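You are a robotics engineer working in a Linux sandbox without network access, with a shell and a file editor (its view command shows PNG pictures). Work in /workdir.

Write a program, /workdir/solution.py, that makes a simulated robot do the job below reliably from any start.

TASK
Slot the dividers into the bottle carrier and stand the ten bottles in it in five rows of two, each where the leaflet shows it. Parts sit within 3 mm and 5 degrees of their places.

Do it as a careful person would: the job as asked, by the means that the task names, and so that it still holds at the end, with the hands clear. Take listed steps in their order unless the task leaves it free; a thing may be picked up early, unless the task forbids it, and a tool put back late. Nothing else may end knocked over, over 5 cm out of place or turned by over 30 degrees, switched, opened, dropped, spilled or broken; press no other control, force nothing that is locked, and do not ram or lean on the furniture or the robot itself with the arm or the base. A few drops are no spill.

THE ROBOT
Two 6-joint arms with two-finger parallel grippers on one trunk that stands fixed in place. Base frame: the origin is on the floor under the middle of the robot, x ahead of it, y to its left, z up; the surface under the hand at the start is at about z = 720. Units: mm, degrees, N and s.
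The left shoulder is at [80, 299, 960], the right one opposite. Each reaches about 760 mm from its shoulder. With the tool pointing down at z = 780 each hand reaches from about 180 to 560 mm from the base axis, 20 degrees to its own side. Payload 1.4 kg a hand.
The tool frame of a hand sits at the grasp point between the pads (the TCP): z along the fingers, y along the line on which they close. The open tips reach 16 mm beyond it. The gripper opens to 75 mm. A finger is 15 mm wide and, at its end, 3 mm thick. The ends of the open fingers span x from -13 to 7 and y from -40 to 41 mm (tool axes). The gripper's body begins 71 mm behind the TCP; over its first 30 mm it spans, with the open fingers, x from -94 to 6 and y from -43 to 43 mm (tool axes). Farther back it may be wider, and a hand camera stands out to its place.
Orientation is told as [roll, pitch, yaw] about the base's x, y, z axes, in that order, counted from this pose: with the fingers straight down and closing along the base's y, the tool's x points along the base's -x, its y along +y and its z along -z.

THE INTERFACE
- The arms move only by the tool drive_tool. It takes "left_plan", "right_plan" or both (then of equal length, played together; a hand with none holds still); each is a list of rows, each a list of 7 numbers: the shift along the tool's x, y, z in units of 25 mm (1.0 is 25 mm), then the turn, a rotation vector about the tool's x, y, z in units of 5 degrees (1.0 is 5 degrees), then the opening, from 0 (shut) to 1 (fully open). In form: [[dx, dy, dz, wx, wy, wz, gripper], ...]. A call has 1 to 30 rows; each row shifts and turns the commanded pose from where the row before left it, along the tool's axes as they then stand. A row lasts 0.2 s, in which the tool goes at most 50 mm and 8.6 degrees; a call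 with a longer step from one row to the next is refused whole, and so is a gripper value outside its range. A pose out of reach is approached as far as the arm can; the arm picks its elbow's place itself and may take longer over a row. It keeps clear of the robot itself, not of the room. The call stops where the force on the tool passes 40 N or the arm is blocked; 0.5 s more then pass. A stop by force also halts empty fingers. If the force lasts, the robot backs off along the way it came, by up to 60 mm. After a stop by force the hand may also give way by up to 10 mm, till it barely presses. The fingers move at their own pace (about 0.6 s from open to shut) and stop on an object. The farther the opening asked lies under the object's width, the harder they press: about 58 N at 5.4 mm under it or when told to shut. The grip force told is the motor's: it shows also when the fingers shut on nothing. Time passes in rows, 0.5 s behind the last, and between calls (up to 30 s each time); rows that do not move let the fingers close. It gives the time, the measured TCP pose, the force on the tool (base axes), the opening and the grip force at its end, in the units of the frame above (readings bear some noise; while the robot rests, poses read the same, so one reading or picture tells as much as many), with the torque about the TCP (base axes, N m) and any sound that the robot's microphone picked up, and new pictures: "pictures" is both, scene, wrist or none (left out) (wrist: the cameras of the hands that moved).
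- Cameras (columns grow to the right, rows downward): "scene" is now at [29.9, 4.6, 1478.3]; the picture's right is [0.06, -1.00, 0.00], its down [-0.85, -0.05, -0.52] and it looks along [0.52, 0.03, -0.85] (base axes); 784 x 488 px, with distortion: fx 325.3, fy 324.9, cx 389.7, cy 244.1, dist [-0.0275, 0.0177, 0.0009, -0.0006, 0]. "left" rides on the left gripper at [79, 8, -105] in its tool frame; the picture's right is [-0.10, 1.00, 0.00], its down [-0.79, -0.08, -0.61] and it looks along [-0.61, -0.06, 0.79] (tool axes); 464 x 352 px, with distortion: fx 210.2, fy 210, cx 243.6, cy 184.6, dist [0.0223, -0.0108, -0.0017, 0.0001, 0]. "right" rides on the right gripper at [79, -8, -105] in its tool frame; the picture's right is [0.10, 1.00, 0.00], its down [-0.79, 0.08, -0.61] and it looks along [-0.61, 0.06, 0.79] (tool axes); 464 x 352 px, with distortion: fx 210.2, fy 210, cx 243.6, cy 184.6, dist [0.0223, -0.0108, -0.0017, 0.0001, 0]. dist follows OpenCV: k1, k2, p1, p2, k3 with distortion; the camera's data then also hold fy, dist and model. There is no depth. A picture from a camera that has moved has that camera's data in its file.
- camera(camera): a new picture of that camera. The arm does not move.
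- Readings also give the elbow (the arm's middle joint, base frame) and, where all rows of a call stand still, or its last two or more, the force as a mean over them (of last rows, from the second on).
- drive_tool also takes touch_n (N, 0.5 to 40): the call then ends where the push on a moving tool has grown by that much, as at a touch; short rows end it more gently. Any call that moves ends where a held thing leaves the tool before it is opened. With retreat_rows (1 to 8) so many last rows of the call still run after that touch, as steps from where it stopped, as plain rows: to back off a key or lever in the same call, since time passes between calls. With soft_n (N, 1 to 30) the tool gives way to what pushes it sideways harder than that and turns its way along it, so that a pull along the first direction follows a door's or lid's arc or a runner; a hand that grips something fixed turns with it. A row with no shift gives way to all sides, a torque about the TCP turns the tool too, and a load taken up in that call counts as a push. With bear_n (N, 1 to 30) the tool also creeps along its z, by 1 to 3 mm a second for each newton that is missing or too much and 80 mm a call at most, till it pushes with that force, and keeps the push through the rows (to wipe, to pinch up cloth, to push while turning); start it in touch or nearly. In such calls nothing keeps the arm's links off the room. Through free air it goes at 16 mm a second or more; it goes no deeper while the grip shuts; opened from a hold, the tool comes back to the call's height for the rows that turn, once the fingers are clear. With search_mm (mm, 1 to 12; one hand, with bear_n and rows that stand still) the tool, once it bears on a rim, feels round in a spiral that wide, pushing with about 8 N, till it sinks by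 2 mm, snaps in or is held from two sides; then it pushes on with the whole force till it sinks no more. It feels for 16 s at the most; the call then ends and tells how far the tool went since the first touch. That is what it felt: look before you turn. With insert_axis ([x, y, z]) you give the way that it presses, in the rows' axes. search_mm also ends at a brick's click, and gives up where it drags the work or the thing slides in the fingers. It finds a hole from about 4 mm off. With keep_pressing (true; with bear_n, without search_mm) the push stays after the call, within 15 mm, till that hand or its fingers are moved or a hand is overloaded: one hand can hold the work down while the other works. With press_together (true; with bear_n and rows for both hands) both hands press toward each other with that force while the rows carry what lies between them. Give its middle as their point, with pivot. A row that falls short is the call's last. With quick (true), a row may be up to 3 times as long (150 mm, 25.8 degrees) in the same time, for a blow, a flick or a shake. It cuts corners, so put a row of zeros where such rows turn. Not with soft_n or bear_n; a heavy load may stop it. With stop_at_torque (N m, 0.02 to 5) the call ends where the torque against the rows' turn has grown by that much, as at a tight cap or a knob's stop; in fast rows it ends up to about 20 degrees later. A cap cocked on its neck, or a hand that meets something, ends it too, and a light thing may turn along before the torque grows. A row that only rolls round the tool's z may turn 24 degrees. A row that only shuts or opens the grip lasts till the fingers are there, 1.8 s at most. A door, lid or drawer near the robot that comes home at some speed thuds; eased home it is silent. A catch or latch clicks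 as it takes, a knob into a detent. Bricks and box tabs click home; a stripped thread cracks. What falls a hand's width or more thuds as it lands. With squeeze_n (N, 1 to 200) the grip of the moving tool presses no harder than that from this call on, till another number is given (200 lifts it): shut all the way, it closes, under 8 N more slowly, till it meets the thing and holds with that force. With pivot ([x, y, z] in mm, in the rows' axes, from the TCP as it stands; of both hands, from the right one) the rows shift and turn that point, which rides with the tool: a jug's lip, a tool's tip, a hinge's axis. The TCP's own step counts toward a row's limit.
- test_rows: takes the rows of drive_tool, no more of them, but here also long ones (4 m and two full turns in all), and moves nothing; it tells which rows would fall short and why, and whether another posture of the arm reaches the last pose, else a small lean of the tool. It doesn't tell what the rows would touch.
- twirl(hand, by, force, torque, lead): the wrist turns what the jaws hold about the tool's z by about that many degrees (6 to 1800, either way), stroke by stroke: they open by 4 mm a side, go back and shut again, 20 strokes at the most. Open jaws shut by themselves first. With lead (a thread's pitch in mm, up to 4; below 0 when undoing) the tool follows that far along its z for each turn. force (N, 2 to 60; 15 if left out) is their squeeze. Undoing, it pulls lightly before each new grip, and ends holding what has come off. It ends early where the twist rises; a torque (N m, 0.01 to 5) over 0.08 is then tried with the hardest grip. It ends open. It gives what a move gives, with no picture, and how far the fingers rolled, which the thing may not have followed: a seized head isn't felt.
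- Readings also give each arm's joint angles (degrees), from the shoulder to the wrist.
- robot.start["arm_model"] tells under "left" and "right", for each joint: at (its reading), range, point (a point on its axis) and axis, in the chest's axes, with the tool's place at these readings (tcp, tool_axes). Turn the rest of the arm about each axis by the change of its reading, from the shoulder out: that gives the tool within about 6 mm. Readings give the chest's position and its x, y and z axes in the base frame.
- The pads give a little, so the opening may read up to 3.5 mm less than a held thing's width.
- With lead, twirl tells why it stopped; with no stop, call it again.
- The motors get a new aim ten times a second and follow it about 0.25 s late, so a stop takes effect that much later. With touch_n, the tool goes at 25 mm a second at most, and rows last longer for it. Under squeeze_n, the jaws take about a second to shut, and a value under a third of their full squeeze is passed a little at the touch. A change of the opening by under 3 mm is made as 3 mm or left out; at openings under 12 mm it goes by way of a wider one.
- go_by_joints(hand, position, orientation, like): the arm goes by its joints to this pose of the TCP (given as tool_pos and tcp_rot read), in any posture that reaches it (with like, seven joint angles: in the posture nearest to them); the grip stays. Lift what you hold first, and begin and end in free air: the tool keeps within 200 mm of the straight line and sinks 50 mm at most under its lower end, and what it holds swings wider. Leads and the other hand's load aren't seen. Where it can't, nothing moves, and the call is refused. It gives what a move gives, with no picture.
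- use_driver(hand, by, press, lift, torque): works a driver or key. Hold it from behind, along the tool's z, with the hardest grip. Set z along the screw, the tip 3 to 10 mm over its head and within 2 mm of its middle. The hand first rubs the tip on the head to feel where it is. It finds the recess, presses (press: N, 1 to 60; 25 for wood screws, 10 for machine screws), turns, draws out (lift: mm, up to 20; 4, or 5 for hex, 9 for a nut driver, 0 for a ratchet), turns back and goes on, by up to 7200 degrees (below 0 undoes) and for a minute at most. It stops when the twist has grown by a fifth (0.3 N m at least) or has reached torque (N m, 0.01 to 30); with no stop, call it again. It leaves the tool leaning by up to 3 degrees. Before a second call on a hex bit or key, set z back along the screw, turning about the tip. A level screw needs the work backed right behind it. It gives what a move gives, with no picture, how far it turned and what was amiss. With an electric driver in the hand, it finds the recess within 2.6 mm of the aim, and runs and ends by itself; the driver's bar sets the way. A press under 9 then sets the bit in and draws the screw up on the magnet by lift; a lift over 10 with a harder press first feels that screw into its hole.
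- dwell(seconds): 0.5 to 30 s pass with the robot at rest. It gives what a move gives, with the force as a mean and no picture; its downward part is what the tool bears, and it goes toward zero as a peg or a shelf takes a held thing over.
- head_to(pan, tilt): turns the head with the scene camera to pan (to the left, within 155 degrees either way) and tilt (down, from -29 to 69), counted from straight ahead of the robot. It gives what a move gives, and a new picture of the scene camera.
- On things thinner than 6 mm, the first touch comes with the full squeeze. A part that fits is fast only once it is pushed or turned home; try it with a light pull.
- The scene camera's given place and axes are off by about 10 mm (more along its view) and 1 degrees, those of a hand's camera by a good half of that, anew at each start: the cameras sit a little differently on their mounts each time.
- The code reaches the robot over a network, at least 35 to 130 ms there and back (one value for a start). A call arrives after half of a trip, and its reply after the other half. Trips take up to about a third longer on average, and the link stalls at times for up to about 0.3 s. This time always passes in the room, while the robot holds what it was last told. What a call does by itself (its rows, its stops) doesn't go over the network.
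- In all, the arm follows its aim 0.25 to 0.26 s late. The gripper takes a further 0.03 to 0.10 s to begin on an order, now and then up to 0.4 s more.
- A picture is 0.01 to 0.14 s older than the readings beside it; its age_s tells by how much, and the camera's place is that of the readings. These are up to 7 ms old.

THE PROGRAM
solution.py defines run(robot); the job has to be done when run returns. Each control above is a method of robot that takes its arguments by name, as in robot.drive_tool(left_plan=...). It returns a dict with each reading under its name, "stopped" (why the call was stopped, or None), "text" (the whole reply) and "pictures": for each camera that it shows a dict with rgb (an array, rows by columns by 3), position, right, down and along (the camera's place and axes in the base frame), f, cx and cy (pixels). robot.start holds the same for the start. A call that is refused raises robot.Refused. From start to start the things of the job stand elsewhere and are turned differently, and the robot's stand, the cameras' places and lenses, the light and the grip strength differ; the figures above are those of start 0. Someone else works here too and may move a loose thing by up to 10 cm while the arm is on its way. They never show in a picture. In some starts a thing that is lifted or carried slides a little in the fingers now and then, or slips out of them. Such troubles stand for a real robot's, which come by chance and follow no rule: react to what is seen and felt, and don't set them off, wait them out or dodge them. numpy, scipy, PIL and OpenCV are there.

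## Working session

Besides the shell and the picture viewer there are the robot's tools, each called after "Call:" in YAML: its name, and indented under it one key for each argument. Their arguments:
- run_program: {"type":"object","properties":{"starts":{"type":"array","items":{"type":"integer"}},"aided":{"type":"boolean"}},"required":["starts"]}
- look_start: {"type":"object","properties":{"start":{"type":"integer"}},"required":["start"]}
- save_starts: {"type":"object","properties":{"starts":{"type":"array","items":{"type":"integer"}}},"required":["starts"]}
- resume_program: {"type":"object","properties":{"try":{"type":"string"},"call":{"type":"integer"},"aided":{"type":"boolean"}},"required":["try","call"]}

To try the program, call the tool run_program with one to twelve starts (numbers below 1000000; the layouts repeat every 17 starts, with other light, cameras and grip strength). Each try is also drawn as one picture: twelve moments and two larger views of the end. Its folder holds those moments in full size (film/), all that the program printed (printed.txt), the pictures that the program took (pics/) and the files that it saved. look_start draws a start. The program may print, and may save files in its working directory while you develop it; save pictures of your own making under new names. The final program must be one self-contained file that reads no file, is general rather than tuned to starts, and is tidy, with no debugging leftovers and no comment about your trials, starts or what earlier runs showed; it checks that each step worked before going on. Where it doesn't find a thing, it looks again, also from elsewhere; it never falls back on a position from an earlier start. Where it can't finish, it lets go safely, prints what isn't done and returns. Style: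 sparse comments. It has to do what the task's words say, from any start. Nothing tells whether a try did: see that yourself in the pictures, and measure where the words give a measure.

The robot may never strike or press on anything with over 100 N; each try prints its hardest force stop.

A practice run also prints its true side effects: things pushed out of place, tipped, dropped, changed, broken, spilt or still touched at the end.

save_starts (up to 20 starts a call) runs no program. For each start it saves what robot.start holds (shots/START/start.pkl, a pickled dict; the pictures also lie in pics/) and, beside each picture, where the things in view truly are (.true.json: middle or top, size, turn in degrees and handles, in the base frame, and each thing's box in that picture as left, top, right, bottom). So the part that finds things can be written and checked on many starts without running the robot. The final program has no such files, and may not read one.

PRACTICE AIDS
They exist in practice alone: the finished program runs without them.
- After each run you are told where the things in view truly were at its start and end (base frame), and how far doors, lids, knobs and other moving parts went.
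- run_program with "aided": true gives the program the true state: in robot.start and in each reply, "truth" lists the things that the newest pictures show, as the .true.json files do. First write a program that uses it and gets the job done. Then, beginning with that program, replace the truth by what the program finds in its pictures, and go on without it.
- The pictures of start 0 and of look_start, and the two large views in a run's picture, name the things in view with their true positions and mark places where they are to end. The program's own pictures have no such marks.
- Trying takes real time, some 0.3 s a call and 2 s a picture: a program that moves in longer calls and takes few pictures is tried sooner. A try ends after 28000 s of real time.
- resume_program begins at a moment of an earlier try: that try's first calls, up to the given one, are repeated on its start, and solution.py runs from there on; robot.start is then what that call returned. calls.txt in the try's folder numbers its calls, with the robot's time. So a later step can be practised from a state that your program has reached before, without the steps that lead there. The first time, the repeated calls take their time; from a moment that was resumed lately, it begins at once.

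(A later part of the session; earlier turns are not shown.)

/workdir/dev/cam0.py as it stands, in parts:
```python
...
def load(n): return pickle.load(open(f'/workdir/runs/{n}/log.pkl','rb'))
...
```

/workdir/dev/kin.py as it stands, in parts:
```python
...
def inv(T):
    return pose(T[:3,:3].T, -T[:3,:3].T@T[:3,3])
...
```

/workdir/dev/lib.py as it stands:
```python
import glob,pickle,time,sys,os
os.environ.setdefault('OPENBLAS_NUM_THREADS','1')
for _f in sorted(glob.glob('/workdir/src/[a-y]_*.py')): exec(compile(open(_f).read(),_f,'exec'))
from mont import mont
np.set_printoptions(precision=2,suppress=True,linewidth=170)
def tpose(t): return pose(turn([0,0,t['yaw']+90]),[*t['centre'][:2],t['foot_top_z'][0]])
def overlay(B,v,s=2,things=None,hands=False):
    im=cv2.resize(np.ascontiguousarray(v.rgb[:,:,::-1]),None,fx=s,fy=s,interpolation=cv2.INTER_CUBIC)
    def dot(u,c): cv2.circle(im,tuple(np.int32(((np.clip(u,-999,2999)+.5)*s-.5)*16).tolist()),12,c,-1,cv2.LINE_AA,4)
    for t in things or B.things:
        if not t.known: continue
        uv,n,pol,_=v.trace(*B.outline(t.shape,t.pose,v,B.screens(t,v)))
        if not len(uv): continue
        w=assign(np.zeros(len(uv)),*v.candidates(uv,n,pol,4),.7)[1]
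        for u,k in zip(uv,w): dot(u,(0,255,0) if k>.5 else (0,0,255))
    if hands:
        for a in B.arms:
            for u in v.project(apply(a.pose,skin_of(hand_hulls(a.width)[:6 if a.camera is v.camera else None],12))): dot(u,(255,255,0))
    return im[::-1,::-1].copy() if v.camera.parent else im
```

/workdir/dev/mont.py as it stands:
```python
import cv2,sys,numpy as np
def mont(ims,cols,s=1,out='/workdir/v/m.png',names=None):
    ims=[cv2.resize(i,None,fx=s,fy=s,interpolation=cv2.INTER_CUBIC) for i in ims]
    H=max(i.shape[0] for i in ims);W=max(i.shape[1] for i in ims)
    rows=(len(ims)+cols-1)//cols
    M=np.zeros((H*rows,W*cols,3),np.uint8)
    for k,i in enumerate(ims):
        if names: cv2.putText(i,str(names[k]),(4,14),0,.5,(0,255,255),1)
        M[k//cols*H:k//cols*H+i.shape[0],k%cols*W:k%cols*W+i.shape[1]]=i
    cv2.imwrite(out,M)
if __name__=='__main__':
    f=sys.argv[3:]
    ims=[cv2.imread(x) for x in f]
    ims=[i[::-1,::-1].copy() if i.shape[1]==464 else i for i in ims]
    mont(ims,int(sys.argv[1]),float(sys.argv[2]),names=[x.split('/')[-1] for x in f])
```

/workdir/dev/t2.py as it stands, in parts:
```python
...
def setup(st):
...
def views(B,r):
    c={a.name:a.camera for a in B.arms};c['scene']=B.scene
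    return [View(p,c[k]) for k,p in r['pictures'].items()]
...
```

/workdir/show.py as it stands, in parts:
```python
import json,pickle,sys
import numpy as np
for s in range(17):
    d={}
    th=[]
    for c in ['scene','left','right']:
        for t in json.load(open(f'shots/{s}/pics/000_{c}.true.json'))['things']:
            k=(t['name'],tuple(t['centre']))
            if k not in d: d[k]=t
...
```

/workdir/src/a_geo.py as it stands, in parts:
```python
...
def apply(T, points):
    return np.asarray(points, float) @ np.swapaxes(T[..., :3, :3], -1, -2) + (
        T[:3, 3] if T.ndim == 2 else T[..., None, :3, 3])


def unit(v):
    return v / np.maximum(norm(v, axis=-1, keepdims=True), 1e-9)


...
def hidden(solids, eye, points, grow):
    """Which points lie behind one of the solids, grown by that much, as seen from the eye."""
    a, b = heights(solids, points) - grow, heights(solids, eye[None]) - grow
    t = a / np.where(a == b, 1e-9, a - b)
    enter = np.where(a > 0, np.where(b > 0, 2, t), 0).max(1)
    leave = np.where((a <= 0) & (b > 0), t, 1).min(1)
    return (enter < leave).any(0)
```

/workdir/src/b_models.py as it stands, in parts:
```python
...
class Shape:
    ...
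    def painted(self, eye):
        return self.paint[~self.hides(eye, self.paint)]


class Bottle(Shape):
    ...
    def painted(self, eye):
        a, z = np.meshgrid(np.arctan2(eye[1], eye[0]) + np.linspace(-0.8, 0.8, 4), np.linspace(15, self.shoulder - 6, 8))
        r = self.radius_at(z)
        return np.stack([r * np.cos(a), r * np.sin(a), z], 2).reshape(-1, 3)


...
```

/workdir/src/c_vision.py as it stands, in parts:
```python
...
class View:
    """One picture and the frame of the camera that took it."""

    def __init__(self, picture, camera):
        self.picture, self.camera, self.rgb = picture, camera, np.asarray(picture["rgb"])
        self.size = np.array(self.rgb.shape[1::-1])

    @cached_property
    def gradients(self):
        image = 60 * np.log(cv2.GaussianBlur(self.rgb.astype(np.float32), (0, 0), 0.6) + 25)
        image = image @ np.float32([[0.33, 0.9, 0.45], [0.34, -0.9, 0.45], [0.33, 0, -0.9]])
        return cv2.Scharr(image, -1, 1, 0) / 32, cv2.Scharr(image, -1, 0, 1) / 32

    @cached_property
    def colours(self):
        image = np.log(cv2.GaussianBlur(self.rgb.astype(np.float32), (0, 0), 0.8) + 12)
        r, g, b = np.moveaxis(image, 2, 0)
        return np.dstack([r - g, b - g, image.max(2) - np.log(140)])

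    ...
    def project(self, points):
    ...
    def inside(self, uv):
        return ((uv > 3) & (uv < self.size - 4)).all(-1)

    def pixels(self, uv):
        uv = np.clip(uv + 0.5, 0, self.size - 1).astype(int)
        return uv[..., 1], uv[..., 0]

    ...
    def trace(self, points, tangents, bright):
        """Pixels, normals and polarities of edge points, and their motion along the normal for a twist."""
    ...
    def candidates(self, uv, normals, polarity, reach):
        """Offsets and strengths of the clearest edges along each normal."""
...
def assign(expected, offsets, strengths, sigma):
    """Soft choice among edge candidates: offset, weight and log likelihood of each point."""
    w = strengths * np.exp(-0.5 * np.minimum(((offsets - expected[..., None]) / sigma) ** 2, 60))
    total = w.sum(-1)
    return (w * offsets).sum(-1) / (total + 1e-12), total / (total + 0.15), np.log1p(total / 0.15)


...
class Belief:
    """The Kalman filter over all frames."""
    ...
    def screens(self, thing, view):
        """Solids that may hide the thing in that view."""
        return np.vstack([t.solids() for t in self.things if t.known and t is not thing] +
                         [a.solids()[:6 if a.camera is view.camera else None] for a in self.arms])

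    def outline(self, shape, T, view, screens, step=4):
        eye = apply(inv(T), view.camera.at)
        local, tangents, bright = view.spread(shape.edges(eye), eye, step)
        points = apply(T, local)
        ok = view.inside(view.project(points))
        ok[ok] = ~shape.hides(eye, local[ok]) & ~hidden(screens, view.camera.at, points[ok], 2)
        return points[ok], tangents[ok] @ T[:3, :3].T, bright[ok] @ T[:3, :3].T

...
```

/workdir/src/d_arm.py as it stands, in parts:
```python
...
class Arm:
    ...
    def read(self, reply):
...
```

View /workdir/v/m.png

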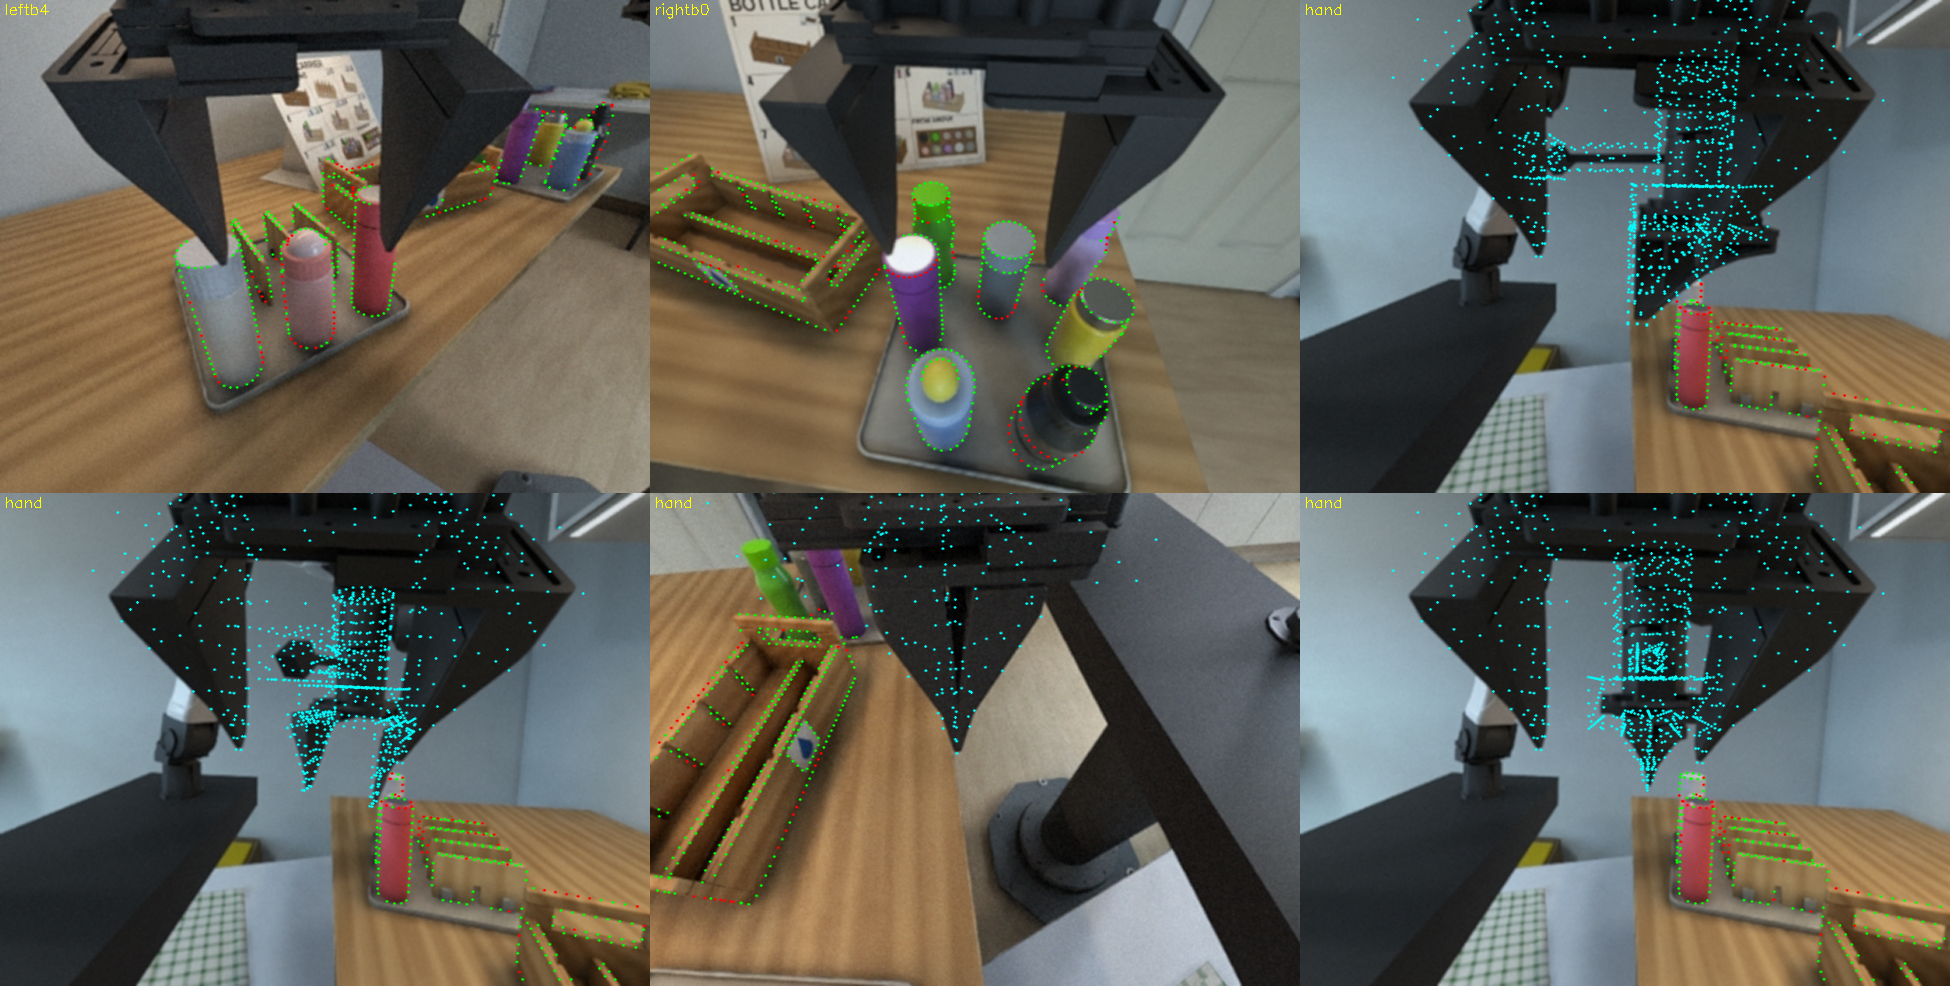

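```bash
cd /workdir/dev; cat > prof.py <<'E'
from t2 import *
class Cam:
    parent=None
    def __init__(s,T): s.pose=T;s.at=T[:3,3]
OUT=pickle.load(open('views.pkl','rb'));Ls={r:pickle.load(open(f'../runs/{r}/log.pkl','rb')) for r in {o['run'] for o in OUT}}
OUT=[o for o in OUT if o['k']!='scene']
for o in OUT: o['v']=View(Ls[o['run']][o['i']]['pictures'][o['k']],Cam(o['cam']))
B=Belief()
init={'green':[(22,0),(25.5,4),(25.5,28),(22,58),(22,72),(24.7,92),(23,106),(17,122),(19,124),(19,147),(17.5,149)],
'black':[(22,0),(26,4),(26,42),(24.3,48),(24.3,66),(26,72),(26,92),(24,104),(18.5,114),(18.5,136),(11.5,136.5),(11.5,153),(10.1,155)],
'coral':[(20.5,0),(23.5,3),(23.5,120),(23.5,150),(22,152)]}
for grp in(['black'],['pink'],['green','lilac'],['blue'],['coral','purple'],['white'],['yellow'],['grey']):
    P0=np.array(init.get(grp[0],BOTTLES[grp[0]].profile[1:-1]),float);P=P0.copy();n=len(P)
    for it in range(7):
        sh=Bottle([tuple(p) for p in P],(),None);H=np.zeros((2*n,2*n));g=np.zeros(2*n);W=[];R=[]
        for o in OUT:
            for nm,T,sc in o['th']:
                if nm not in grp or norm(T[:3,3]-o['cam'][:3,3])>450: continue
                v=o['v'];X,t,b=B.outline(sh,T,v,sc,3)
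                if len(X)<20: continue
                uv,nn,pol,D=v.trace(X,t,b);m,w,_=assign(np.zeros(len(uv)),*v.candidates(uv,nn,pol,5),max(.7,1.5-.2*it))
                l=apply(inv(T),X);rz=np.c_[norm(l[:,:2],axis=1),l[:,2]];d=np.diff(P,axis=0)
                f=np.clip(((rz[:,None]-P[:-1])*d).sum(2)/(d*d).sum(1),0,1);k=norm(P[:-1]+f[...,None]*d-rz[:,None],axis=2).argmin(1);f=f[np.arange(len(k)),k]
                hat=np.zeros((len(k),n));hat[np.arange(len(k)),k]=1-f;hat[np.arange(len(k)),k+1]=f
                rad=unit(l*[1,1,0])@T[:3,:3].T
                J=np.hstack([hat*(D[:,:3]*rad).sum(1)[:,None],hat*D[:,2:3]]);N=D[:,:3]
                Q=np.diag(w)-(w[:,None]*N)@np.linalg.solve(N.T@(N*w[:,None])+np.eye(3)*8,(w[:,None]*N).T)
                H+=J.T@Q@J;g+=J.T@Q@m;W+=list(w);R+=list(m)
        pr=np.r_[np.ones(n)*1.,np.ones(n)*1.];pr[n]=1e4
        P+=np.linalg.solve(H+np.diag(pr),g-pr*(P-P0).T.ravel()).reshape(2,n).T
        for i in range(1,n): P[i,1]=max(P[i,1],P[i-1,1]+.1)
    W=np.array(W);print(grp,'%.2f %.2f'%(W.mean(),np.sqrt(np.average(np.array(R)**2,weights=W))),[tuple(p) for p in P.round(1).tolist()])
E
python prof.py
cat > col.py <<'E'
from t2 import *
import io,contextlib
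S={}
def grab(B,V):
    q=[B.fit(t,V,.3) for t in B.things]
    for t,x in zip(B.things,q):
        for v in V:
            X=apply(t.pose,t.shape.painted(apply(inv(t.pose),v.camera.at)));uv=v.project(X);ok=v.inside(uv)&~hidden(B.screens(t,v),v.camera.at,X,3)
            if ok.sum()>5 and x and x>.45: S.setdefault(t.name,[]).append(v.colours[v.pixels(uv[ok])])
with contextlib.redirect_stdout(io.StringIO()):
  for s in range(17):
    st=pickle.load(open(f'../shots/{s}/start.pkl','rb'));B=setup(st);grab(B,views(B,st))
  for run in('004_start13','004_start14','004_start6'):
    L=pickle.load(open(f'../runs/{run}/log.pkl','rb'));B=setup(L[0])
    for r in L[::2]:
        for a in B.arms: a.read(r)
        if r['pictures']: grab(B,views(B,r))
for k,v in S.items():
    m=np.array([np.median(x,0) for x in v]);a=np.vstack(v)
    print(k,len(v),np.median(m,0),'between',m.std(0),'all',(np.percentile(a,92,axis=0)-np.percentile(a,8,axis=0))/2.8,m.min(0),m.max(0))
E
python col.py
```

```text
['black'] 0.69 0.57 [(22.1, -0.0), (24.5, 1.2), (25.2, 41.0), (23.6, 47.9), (23.5, 66.6), (24.6, 72.4), (24.9, 92.2), (24.7, 101.3), (18.1, 113.6), (18.3, 137.3), (11.7, 137.4), (11.5, 153.8), (10.5, 155.4)]
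['pink'] 0.76 0.36 [(21.0, -0.0), (25.9, 2.7), (26.3, 92.8), (25.0, 95.3), (24.4, 118.9), (19.1, 119.2), (17.3, 127.4), (11.2, 133.2), (3.9, 135.6)]
['green', 'lilac'] 0.71 0.57 [(22.6, -0.0), (24.5, 2.4), (24.1, 27.7), (20.9, 57.9), (22.0, 72.1), (24.5, 93.6), (23.8, 103.5), (15.5, 122.7), (18.9, 125.0), (19.1, 146.7), (19.3, 148.2)]
['blue'] 0.78 0.49 [(22.7, -0.0), (24.7, 2.0), (25.2, 98.2), (24.5, 116.9), (12.4, 117.0), (12.7, 128.6), (10.7, 134.7), (3.1, 138.9)]
['coral', 'purple'] 0.76 0.51 [(22.3, -0.0), (22.8, 1.4), (23.5, 119.9), (23.5, 150.9), (23.0, 151.8)]
['white'] 0.79 0.37 [(21.2, -0.0), (24.1, 3.1), (24.4, 120.4), (24.1, 150.0)]
['yellow'] 0.72 0.52 [(21.0, 0.0), (24.6, 3.7), (25.1, 99.7), (20.9, 104.1), (21.7, 121.6)]
['grey'] 0.72 0.49 [(23.3, -0.0), (24.4, 3.7), (24.8, 101.9), (25.3, 102.0), (25.5, 125.9)]Traceback (most recent call last):
  File "/workdir/dev/col.py", line 12, in <module>
    st=pickle.load(open(f'../shots/{s}/start.pkl','rb'));B=setup(st);grab(B,views(B,st))
                                                           ~~~~~^^^^
  File "/workdir/dev/t2.py", line 5, in setup
    for t in st['truth']:
             ~~^^^^^^^^^
KeyError: 'truth'
```

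```bash
cd /workdir/dev; ls ../shots/0 ../shots/0/pics; head -c 500 ../shots/0/pics/*scene*true.json; python - <<'E'
import pickle
L=pickle.load(open('../runs/004_start6/log.pkl','rb'))
print([(t['name'],t['size']) for t in L[0]['truth']])
E
cat > v1.py <<'E'
exec(open('prof.py').read().split("init=")[0])
ims=[];nms=[]
for k,N in(('black',4),('green',3),('lilac',2),('purple',2),('yellow',2),('blue',1)):
    c=[]
    for o in OUT:
        for nm,T,sc in o['th']:
            if nm==k:
                d=T[:3,3]+[0,0,70]-o['cam'][:3,3];X=B.outline(BOTTLES[k],T,o['v'],sc,3)[0]
                c.append((len(X)*(norm(d[:2])/norm(d))**2,o,T))
    for _,o,T in sorted(c,key=lambda x:-x[0])[:N]:
        c=T[:3,3];d=c-o['cam'][:3,3];e=unit(np.array([d[1],-d[0],0]))
        u,z=np.meshgrid(np.arange(-33,33,.25),np.arange(175,-20,-.33))
        m=o['v'].project(c+u[...,None]*e+z[...,None]*UP).astype(np.float32)
        im=cv2.remap(o['v'].rgb[:,:,::-1].copy(),m,None,cv2.INTER_CUBIC);im=((im/255)**.7*255).astype(np.uint8)
        X=B.outline(BOTTLES[k],T,o['v'],np.zeros((0,14,4)),3)[0];E=o['cam'][:3,3];n=unit(d*[1,1,0]);Y=E+(X-E)*((c-E)@n/((X-E)@n))[:,None]-c
        for y in Y: cv2.circle(im,(int((y@e+33)*4),int((175-y[2])/.33)),1,(0,0,255),-1)
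        ims.append(im);nms.append(k)
mont(ims,7,names=nms)
E
python v1.py
```

```text
../shots/0:
pics
start.pkl

../shots/0/pics:
000_left.json
000_left.png
000_left.true.json
000_right.json
000_right.png
000_right.true.json
000_scene.json
000_scene.png
000_scene.true.json
{"time_s": 0.0, "things": [{"name": "bottle carrier", "centre": [580.0, 10.0, 771.0], "size": [320.0, 140.0, 102.0], "yaw": -75.0, "tilt": 0, "foot_top_z": [720.0, 822.0], "box": [340, 166, 469, 243]}, {"name": "divider", "centre": [554.0, 425.0, 760.0], "size": [5.0, 127.0, 72.0], "yaw": -94.0, "tilt": 0, "foot_top_z": [724.0, 796.0], "box": [253, 181, 268, 197]}, {"name": "divider", "centre": [550.0, 375.0, 760.0], "size": [5.0, 127.0, 72.0], "yaw": -94.0, "tilt": 0, "foot_top_z": [724.0, 796.[('bottle carrier', [320.0, 140.0, 102.0]), ('divider', [5.0, 127.0, 72.0]), ('divider', [5.0, 127.0, 72.0]), ('divider', [5.0, 127.0, 72.0]), ('divider', [5.0, 127.0, 72.0]), ('small black sports bottle', [52.0, 52.0, 155.0]), ('small pink bottle', [52.0, 52.0, 136.0]), ('small green bottle', [51.0, 51.0, 149.0]), ('small blue bottle', [50.0, 50.0, 139.0]), ('coral pocket flask', [47.0, 47.0, 152.0]), ('small lilac bottle', [51.0, 51.0, 149.0]), ('purple pocket flask', [47.0, 47.0, 152.0]), ('small white bottle', [49.0, 49.0, 150.0]), ('small yellow bottle', [50.0, 50.0, 122.0]), ('small grey bottle', [51.0, 51.0, 126.0]), ('small bottle tray', [250.0, 250.0, 12.0])]
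```

View /workdir/v/m.png

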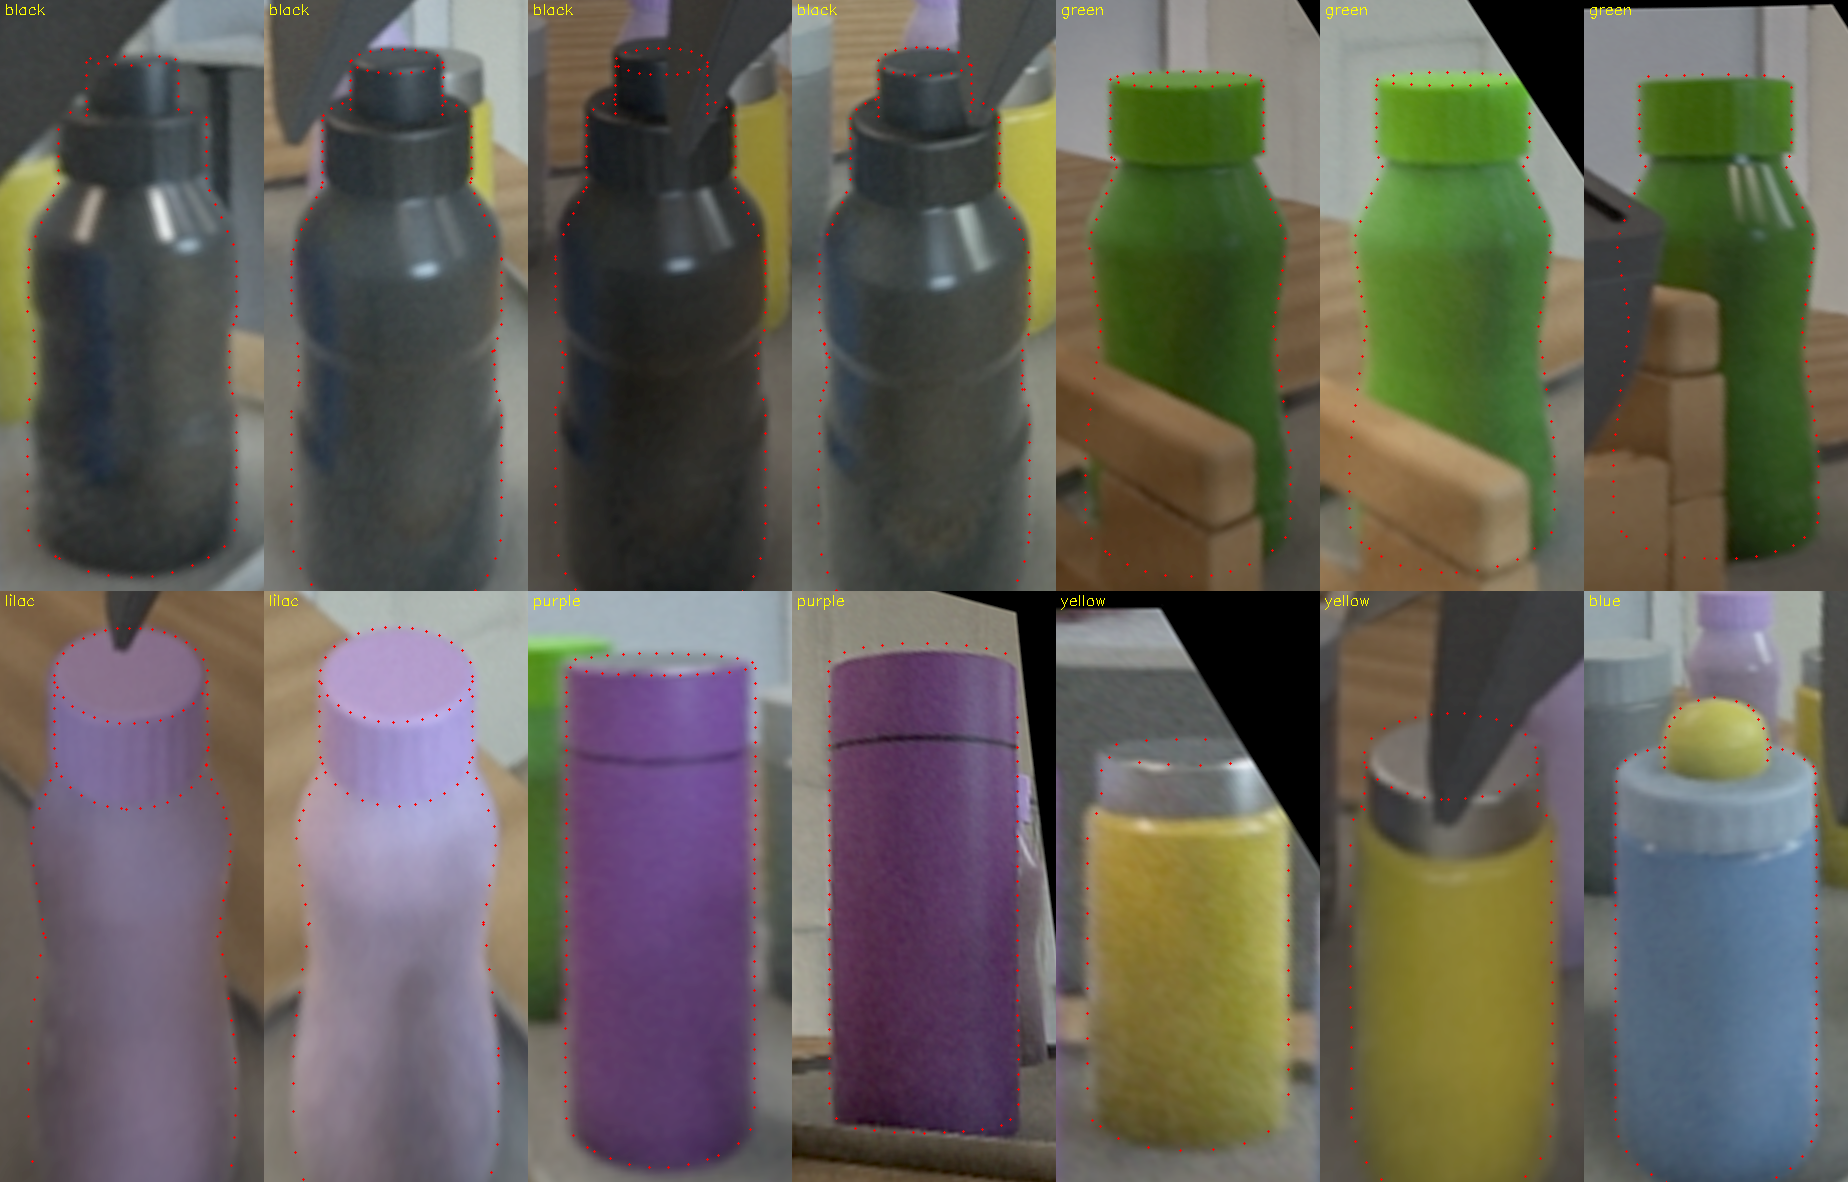

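```bash
cd /workdir/dev; python - <<'E'
s=open('../src/c_vision.py').read()
a=s.index("        image = 60 * np.log(cv2.Gauss");b=s.index("    @cached_property\n    def colours")
s=s[:a]+'''        image = cv2.GaussianBlur(255 * (self.rgb.astype(np.float32) / 255) ** GAMMA, (0, 0), 0.6)
        gain = 60 / 32 / (cv2.GaussianBlur(image, (0, 0), 5) + 25) / GAMMA ** 0.5
        mix = np.float32([[0.33, 0.9, 0.45], [0.34, -0.9, 0.45], [0.33, 0, -0.9]])
        return [cv2.Scharr(image, -1, *order) * gain @ mix for order in ((1, 0), (0, 1))]

'''+s[b:]
open('../src/c_vision.py','w').write(s)
s=open('lib.py').read()
s=s.replace("from mont","GAMMA=float(os.environ.get('GAMMA',1))\nfrom mont")
s+='''
import json
def shot(s):
    st=pickle.load(open(f'/workdir/shots/{s}/start.pkl','rb'));T={}
    for f in sorted(glob.glob(f'/workdir/shots/{s}/pics/*true.json'))[::-1]:
        for t in json.load(open(f))['things']: T[t['name'],tuple(t['centre'])]=t
    st['truth']=list(T.values());return st
'''
open('lib.py','w').write(s)
s=open('col.py').read().replace("pickle.load(open(f'../shots/{s}/start.pkl','rb'))","shot(s)");open('col.py','w').write(s)
E
for g in 1 1.5 2.2; do export GAMMA=$g; python t2.py 004_start13 004_start14 004_start6 >/dev/null; echo $g; python prof.py; done; GAMMA=1 python col.py
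```

```text
1
['black'] 0.70 0.53 [(22.1, -0.0), (24.4, 0.9), (25.4, 41.0), (23.7, 48.0), (23.7, 66.4), (24.7, 72.3), (25.1, 92.2), (24.7, 101.8), (18.3, 113.5), (18.4, 137.1), (11.7, 137.2), (11.6, 153.5), (10.6, 155.3)]
['pink'] 0.76 0.35 [(21.0, -0.0), (25.9, 2.6), (26.2, 92.5), (25.0, 95.3), (24.3, 118.9), (19.1, 119.2), (17.2, 127.4), (11.1, 133.3), (3.8, 135.5)]
['green', 'lilac'] 0.74 0.49 [(22.8, -0.0), (24.5, 2.2), (24.2, 27.6), (21.0, 57.9), (22.1, 72.0), (24.6, 93.8), (23.9, 103.2), (15.8, 122.6), (19.2, 124.9), (19.2, 147.0), (19.1, 148.4)]
['blue'] 0.80 0.43 [(22.7, -0.0), (24.6, 2.2), (25.1, 98.0), (24.3, 116.8), (12.6, 116.9), (12.8, 129.1), (10.5, 134.8), (3.2, 138.9)]
['coral', 'purple'] 0.77 0.46 [(22.4, -0.0), (22.9, 1.7), (23.4, 120.0), (23.5, 150.7), (23.1, 151.8)]
['white'] 0.79 0.37 [(21.3, -0.0), (24.0, 3.1), (24.4, 120.4), (24.1, 150.0)]
['yellow'] 0.72 0.50 [(21.0, -0.0), (24.4, 3.0), (25.0, 99.7), (21.0, 104.0), (21.7, 121.7)]
['grey'] 0.72 0.46 [(23.4, -0.0), (24.5, 3.7), (25.0, 101.7), (25.3, 101.8), (25.3, 125.8)]
1.5
['black'] 0.69 0.51 [(22.1, -0.0), (24.7, 0.8), (25.4, 41.1), (23.8, 47.9), (23.8, 66.4), (24.8, 72.5), (25.2, 92.2), (24.8, 101.5), (18.3, 113.4), (18.7, 136.8), (12.0, 136.9), (11.6, 153.6), (10.6, 155.3)]
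['pink'] 0.76 0.33 [(22.5, -0.0), (25.9, 2.9), (26.2, 92.6), (25.0, 95.4), (24.2, 119.0), (19.1, 119.2), (17.1, 127.4), (11.0, 133.3), (3.8, 135.5)]
['green', 'lilac'] 0.74 0.43 [(23.3, -0.0), (24.8, 2.8), (24.5, 27.5), (21.2, 57.9), (22.2, 72.0), (24.6, 93.8), (23.9, 103.4), (16.0, 122.5), (19.3, 124.8), (19.3, 147.0), (19.1, 148.4)]
['blue'] 0.79 0.40 [(22.8, -0.0), (24.7, 2.4), (25.0, 97.9), (24.2, 116.7), (12.8, 116.8), (12.8, 129.1), (10.7, 134.5), (2.8, 138.5)]
['coral', 'purple'] 0.76 0.44 [(22.5, -0.0), (23.0, 2.3), (23.4, 120.1), (23.4, 150.8), (23.0, 151.9)]
['white'] 0.80 0.37 [(21.3, -0.0), (24.0, 3.2), (24.3, 120.4), (24.0, 150.1)]
['yellow'] 0.75 0.47 [(21.0, -0.0), (24.4, 2.7), (25.0, 99.8), (21.1, 104.0), (21.7, 121.7)]
['grey'] 0.73 0.42 [(23.4, -0.0), (24.5, 3.7), (25.0, 101.5), (25.2, 101.7), (25.2, 125.8)]
2.2
['black'] 0.64 0.47 [(22.1, -0.0), (24.8, 1.0), (25.5, 41.2), (23.9, 48.1), (24.1, 66.2), (25.0, 72.3), (25.6, 92.6), (24.8, 101.9), (18.6, 113.5), (18.8, 136.9), (11.9, 137.0), (11.8, 153.4), (10.6, 155.4)]
['pink'] 0.75 0.32 [(21.3, -0.0), (25.9, 3.0), (26.2, 92.8), (25.1, 95.3), (24.2, 119.1), (19.0, 119.2), (17.1, 127.4), (11.0, 133.2), (3.9, 135.6)]
['green', 'lilac'] 0.73 0.37 [(23.6, -0.0), (25.0, 3.6), (24.8, 27.5), (21.4, 57.7), (22.3, 72.0), (24.7, 93.8), (23.9, 103.7), (16.4, 122.0), (19.4, 125.1), (19.3, 146.9), (19.1, 148.4)]
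['blue'] 0.77 0.38 [(22.9, -0.0), (24.7, 2.9), (24.8, 97.9), (24.1, 116.7), (13.0, 116.8), (12.8, 129.5), (10.3, 134.9), (2.9, 138.7)]
['coral', 'purple'] 0.72 0.43 [(22.6, -0.0), (23.2, 2.9), (23.4, 120.1), (23.4, 151.0), (22.8, 152.2)]
['white'] 0.78 0.38 [(21.4, -0.0), (24.0, 3.3), (24.3, 120.4), (24.0, 150.1)]
['yellow'] 0.74 0.43 [(21.0, -0.0), (24.4, 2.6), (25.0, 99.8), (21.3, 104.0), (21.7, 121.7)]
['grey'] 0.70 0.39 [(23.5, -0.0), (24.6, 3.9), (25.1, 102.0), (25.4, 103.2), (25.0, 125.8)]
bottle carrier 86 [ 0.28 -0.4   0.06] between [0.03 0.03 0.14] all [0.03 0.04 0.15] [ 0.19 -0.47 -0.33] [ 0.33 -0.32  0.35]
divider 228 [ 0.21 -0.38 -0.11] between [0.03 0.04 0.17] all [0.03 0.05 0.25] [ 0.1  -0.45 -0.61] [ 0.28 -0.21  0.29]
black 63 [ 0.01 -0.07 -1.11] between [0.03 0.03 0.17] all [0.05 0.05 0.24] [-0.08 -0.13 -1.68] [ 0.04  0.   -0.69]
pink 59 [ 0.28 -0.06 -0.  ] between [0.04 0.04 0.17] all [0.08 0.05 0.21] [ 0.17 -0.16 -0.46] [0.35 0.02 0.57]
green 68 [-0.42 -0.93 -0.56] between [0.09 0.14 0.2 ] all [0.11 0.2  0.23] [-0.6  -1.19 -1.11] [ 0.07 -0.09 -0.16]
blue 73 [-0.22  0.24 -0.24] between [0.04 0.04 0.2 ] all [0.07 0.06 0.25] [-0.34  0.17 -0.75] [-0.12  0.35  0.16]
coral 73 [0.78 0.01 0.02] between [0.04 0.04 0.16] all [0.07 0.06 0.19] [ 0.68 -0.09 -0.44] [0.86 0.1  0.48]
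lilac 44 [ 0.13  0.13 -0.43] between [0.04 0.05 0.18] all [0.05 0.05 0.22] [-0.03 -0.06 -1.12] [0.16 0.24 0.06]
purple 66 [ 0.5   0.58 -0.55] between [0.05 0.06 0.16] all [0.08 0.11 0.22] [ 0.3   0.43 -0.96] [ 0.59  0.77 -0.21]
white 51 [ 0.   -0.04 -0.1 ] between [0.03 0.03 0.15] all [0.05 0.05 0.18] [-0.1  -0.1  -0.43] [0.06 0.03 0.15]
yellow 60 [ 0.08 -0.83 -0.28] between [0.04 0.15 0.22] all [0.05 0.2  0.27] [-0.01 -1.12 -0.74] [ 0.18 -0.36  0.25]
grey 60 [-0.07  0.03 -0.59] between [0.04 0.03 0.14] all [0.05 0.05 0.28] [-0.14 -0.05 -1.01] [ 0.03  0.08 -0.31]
```

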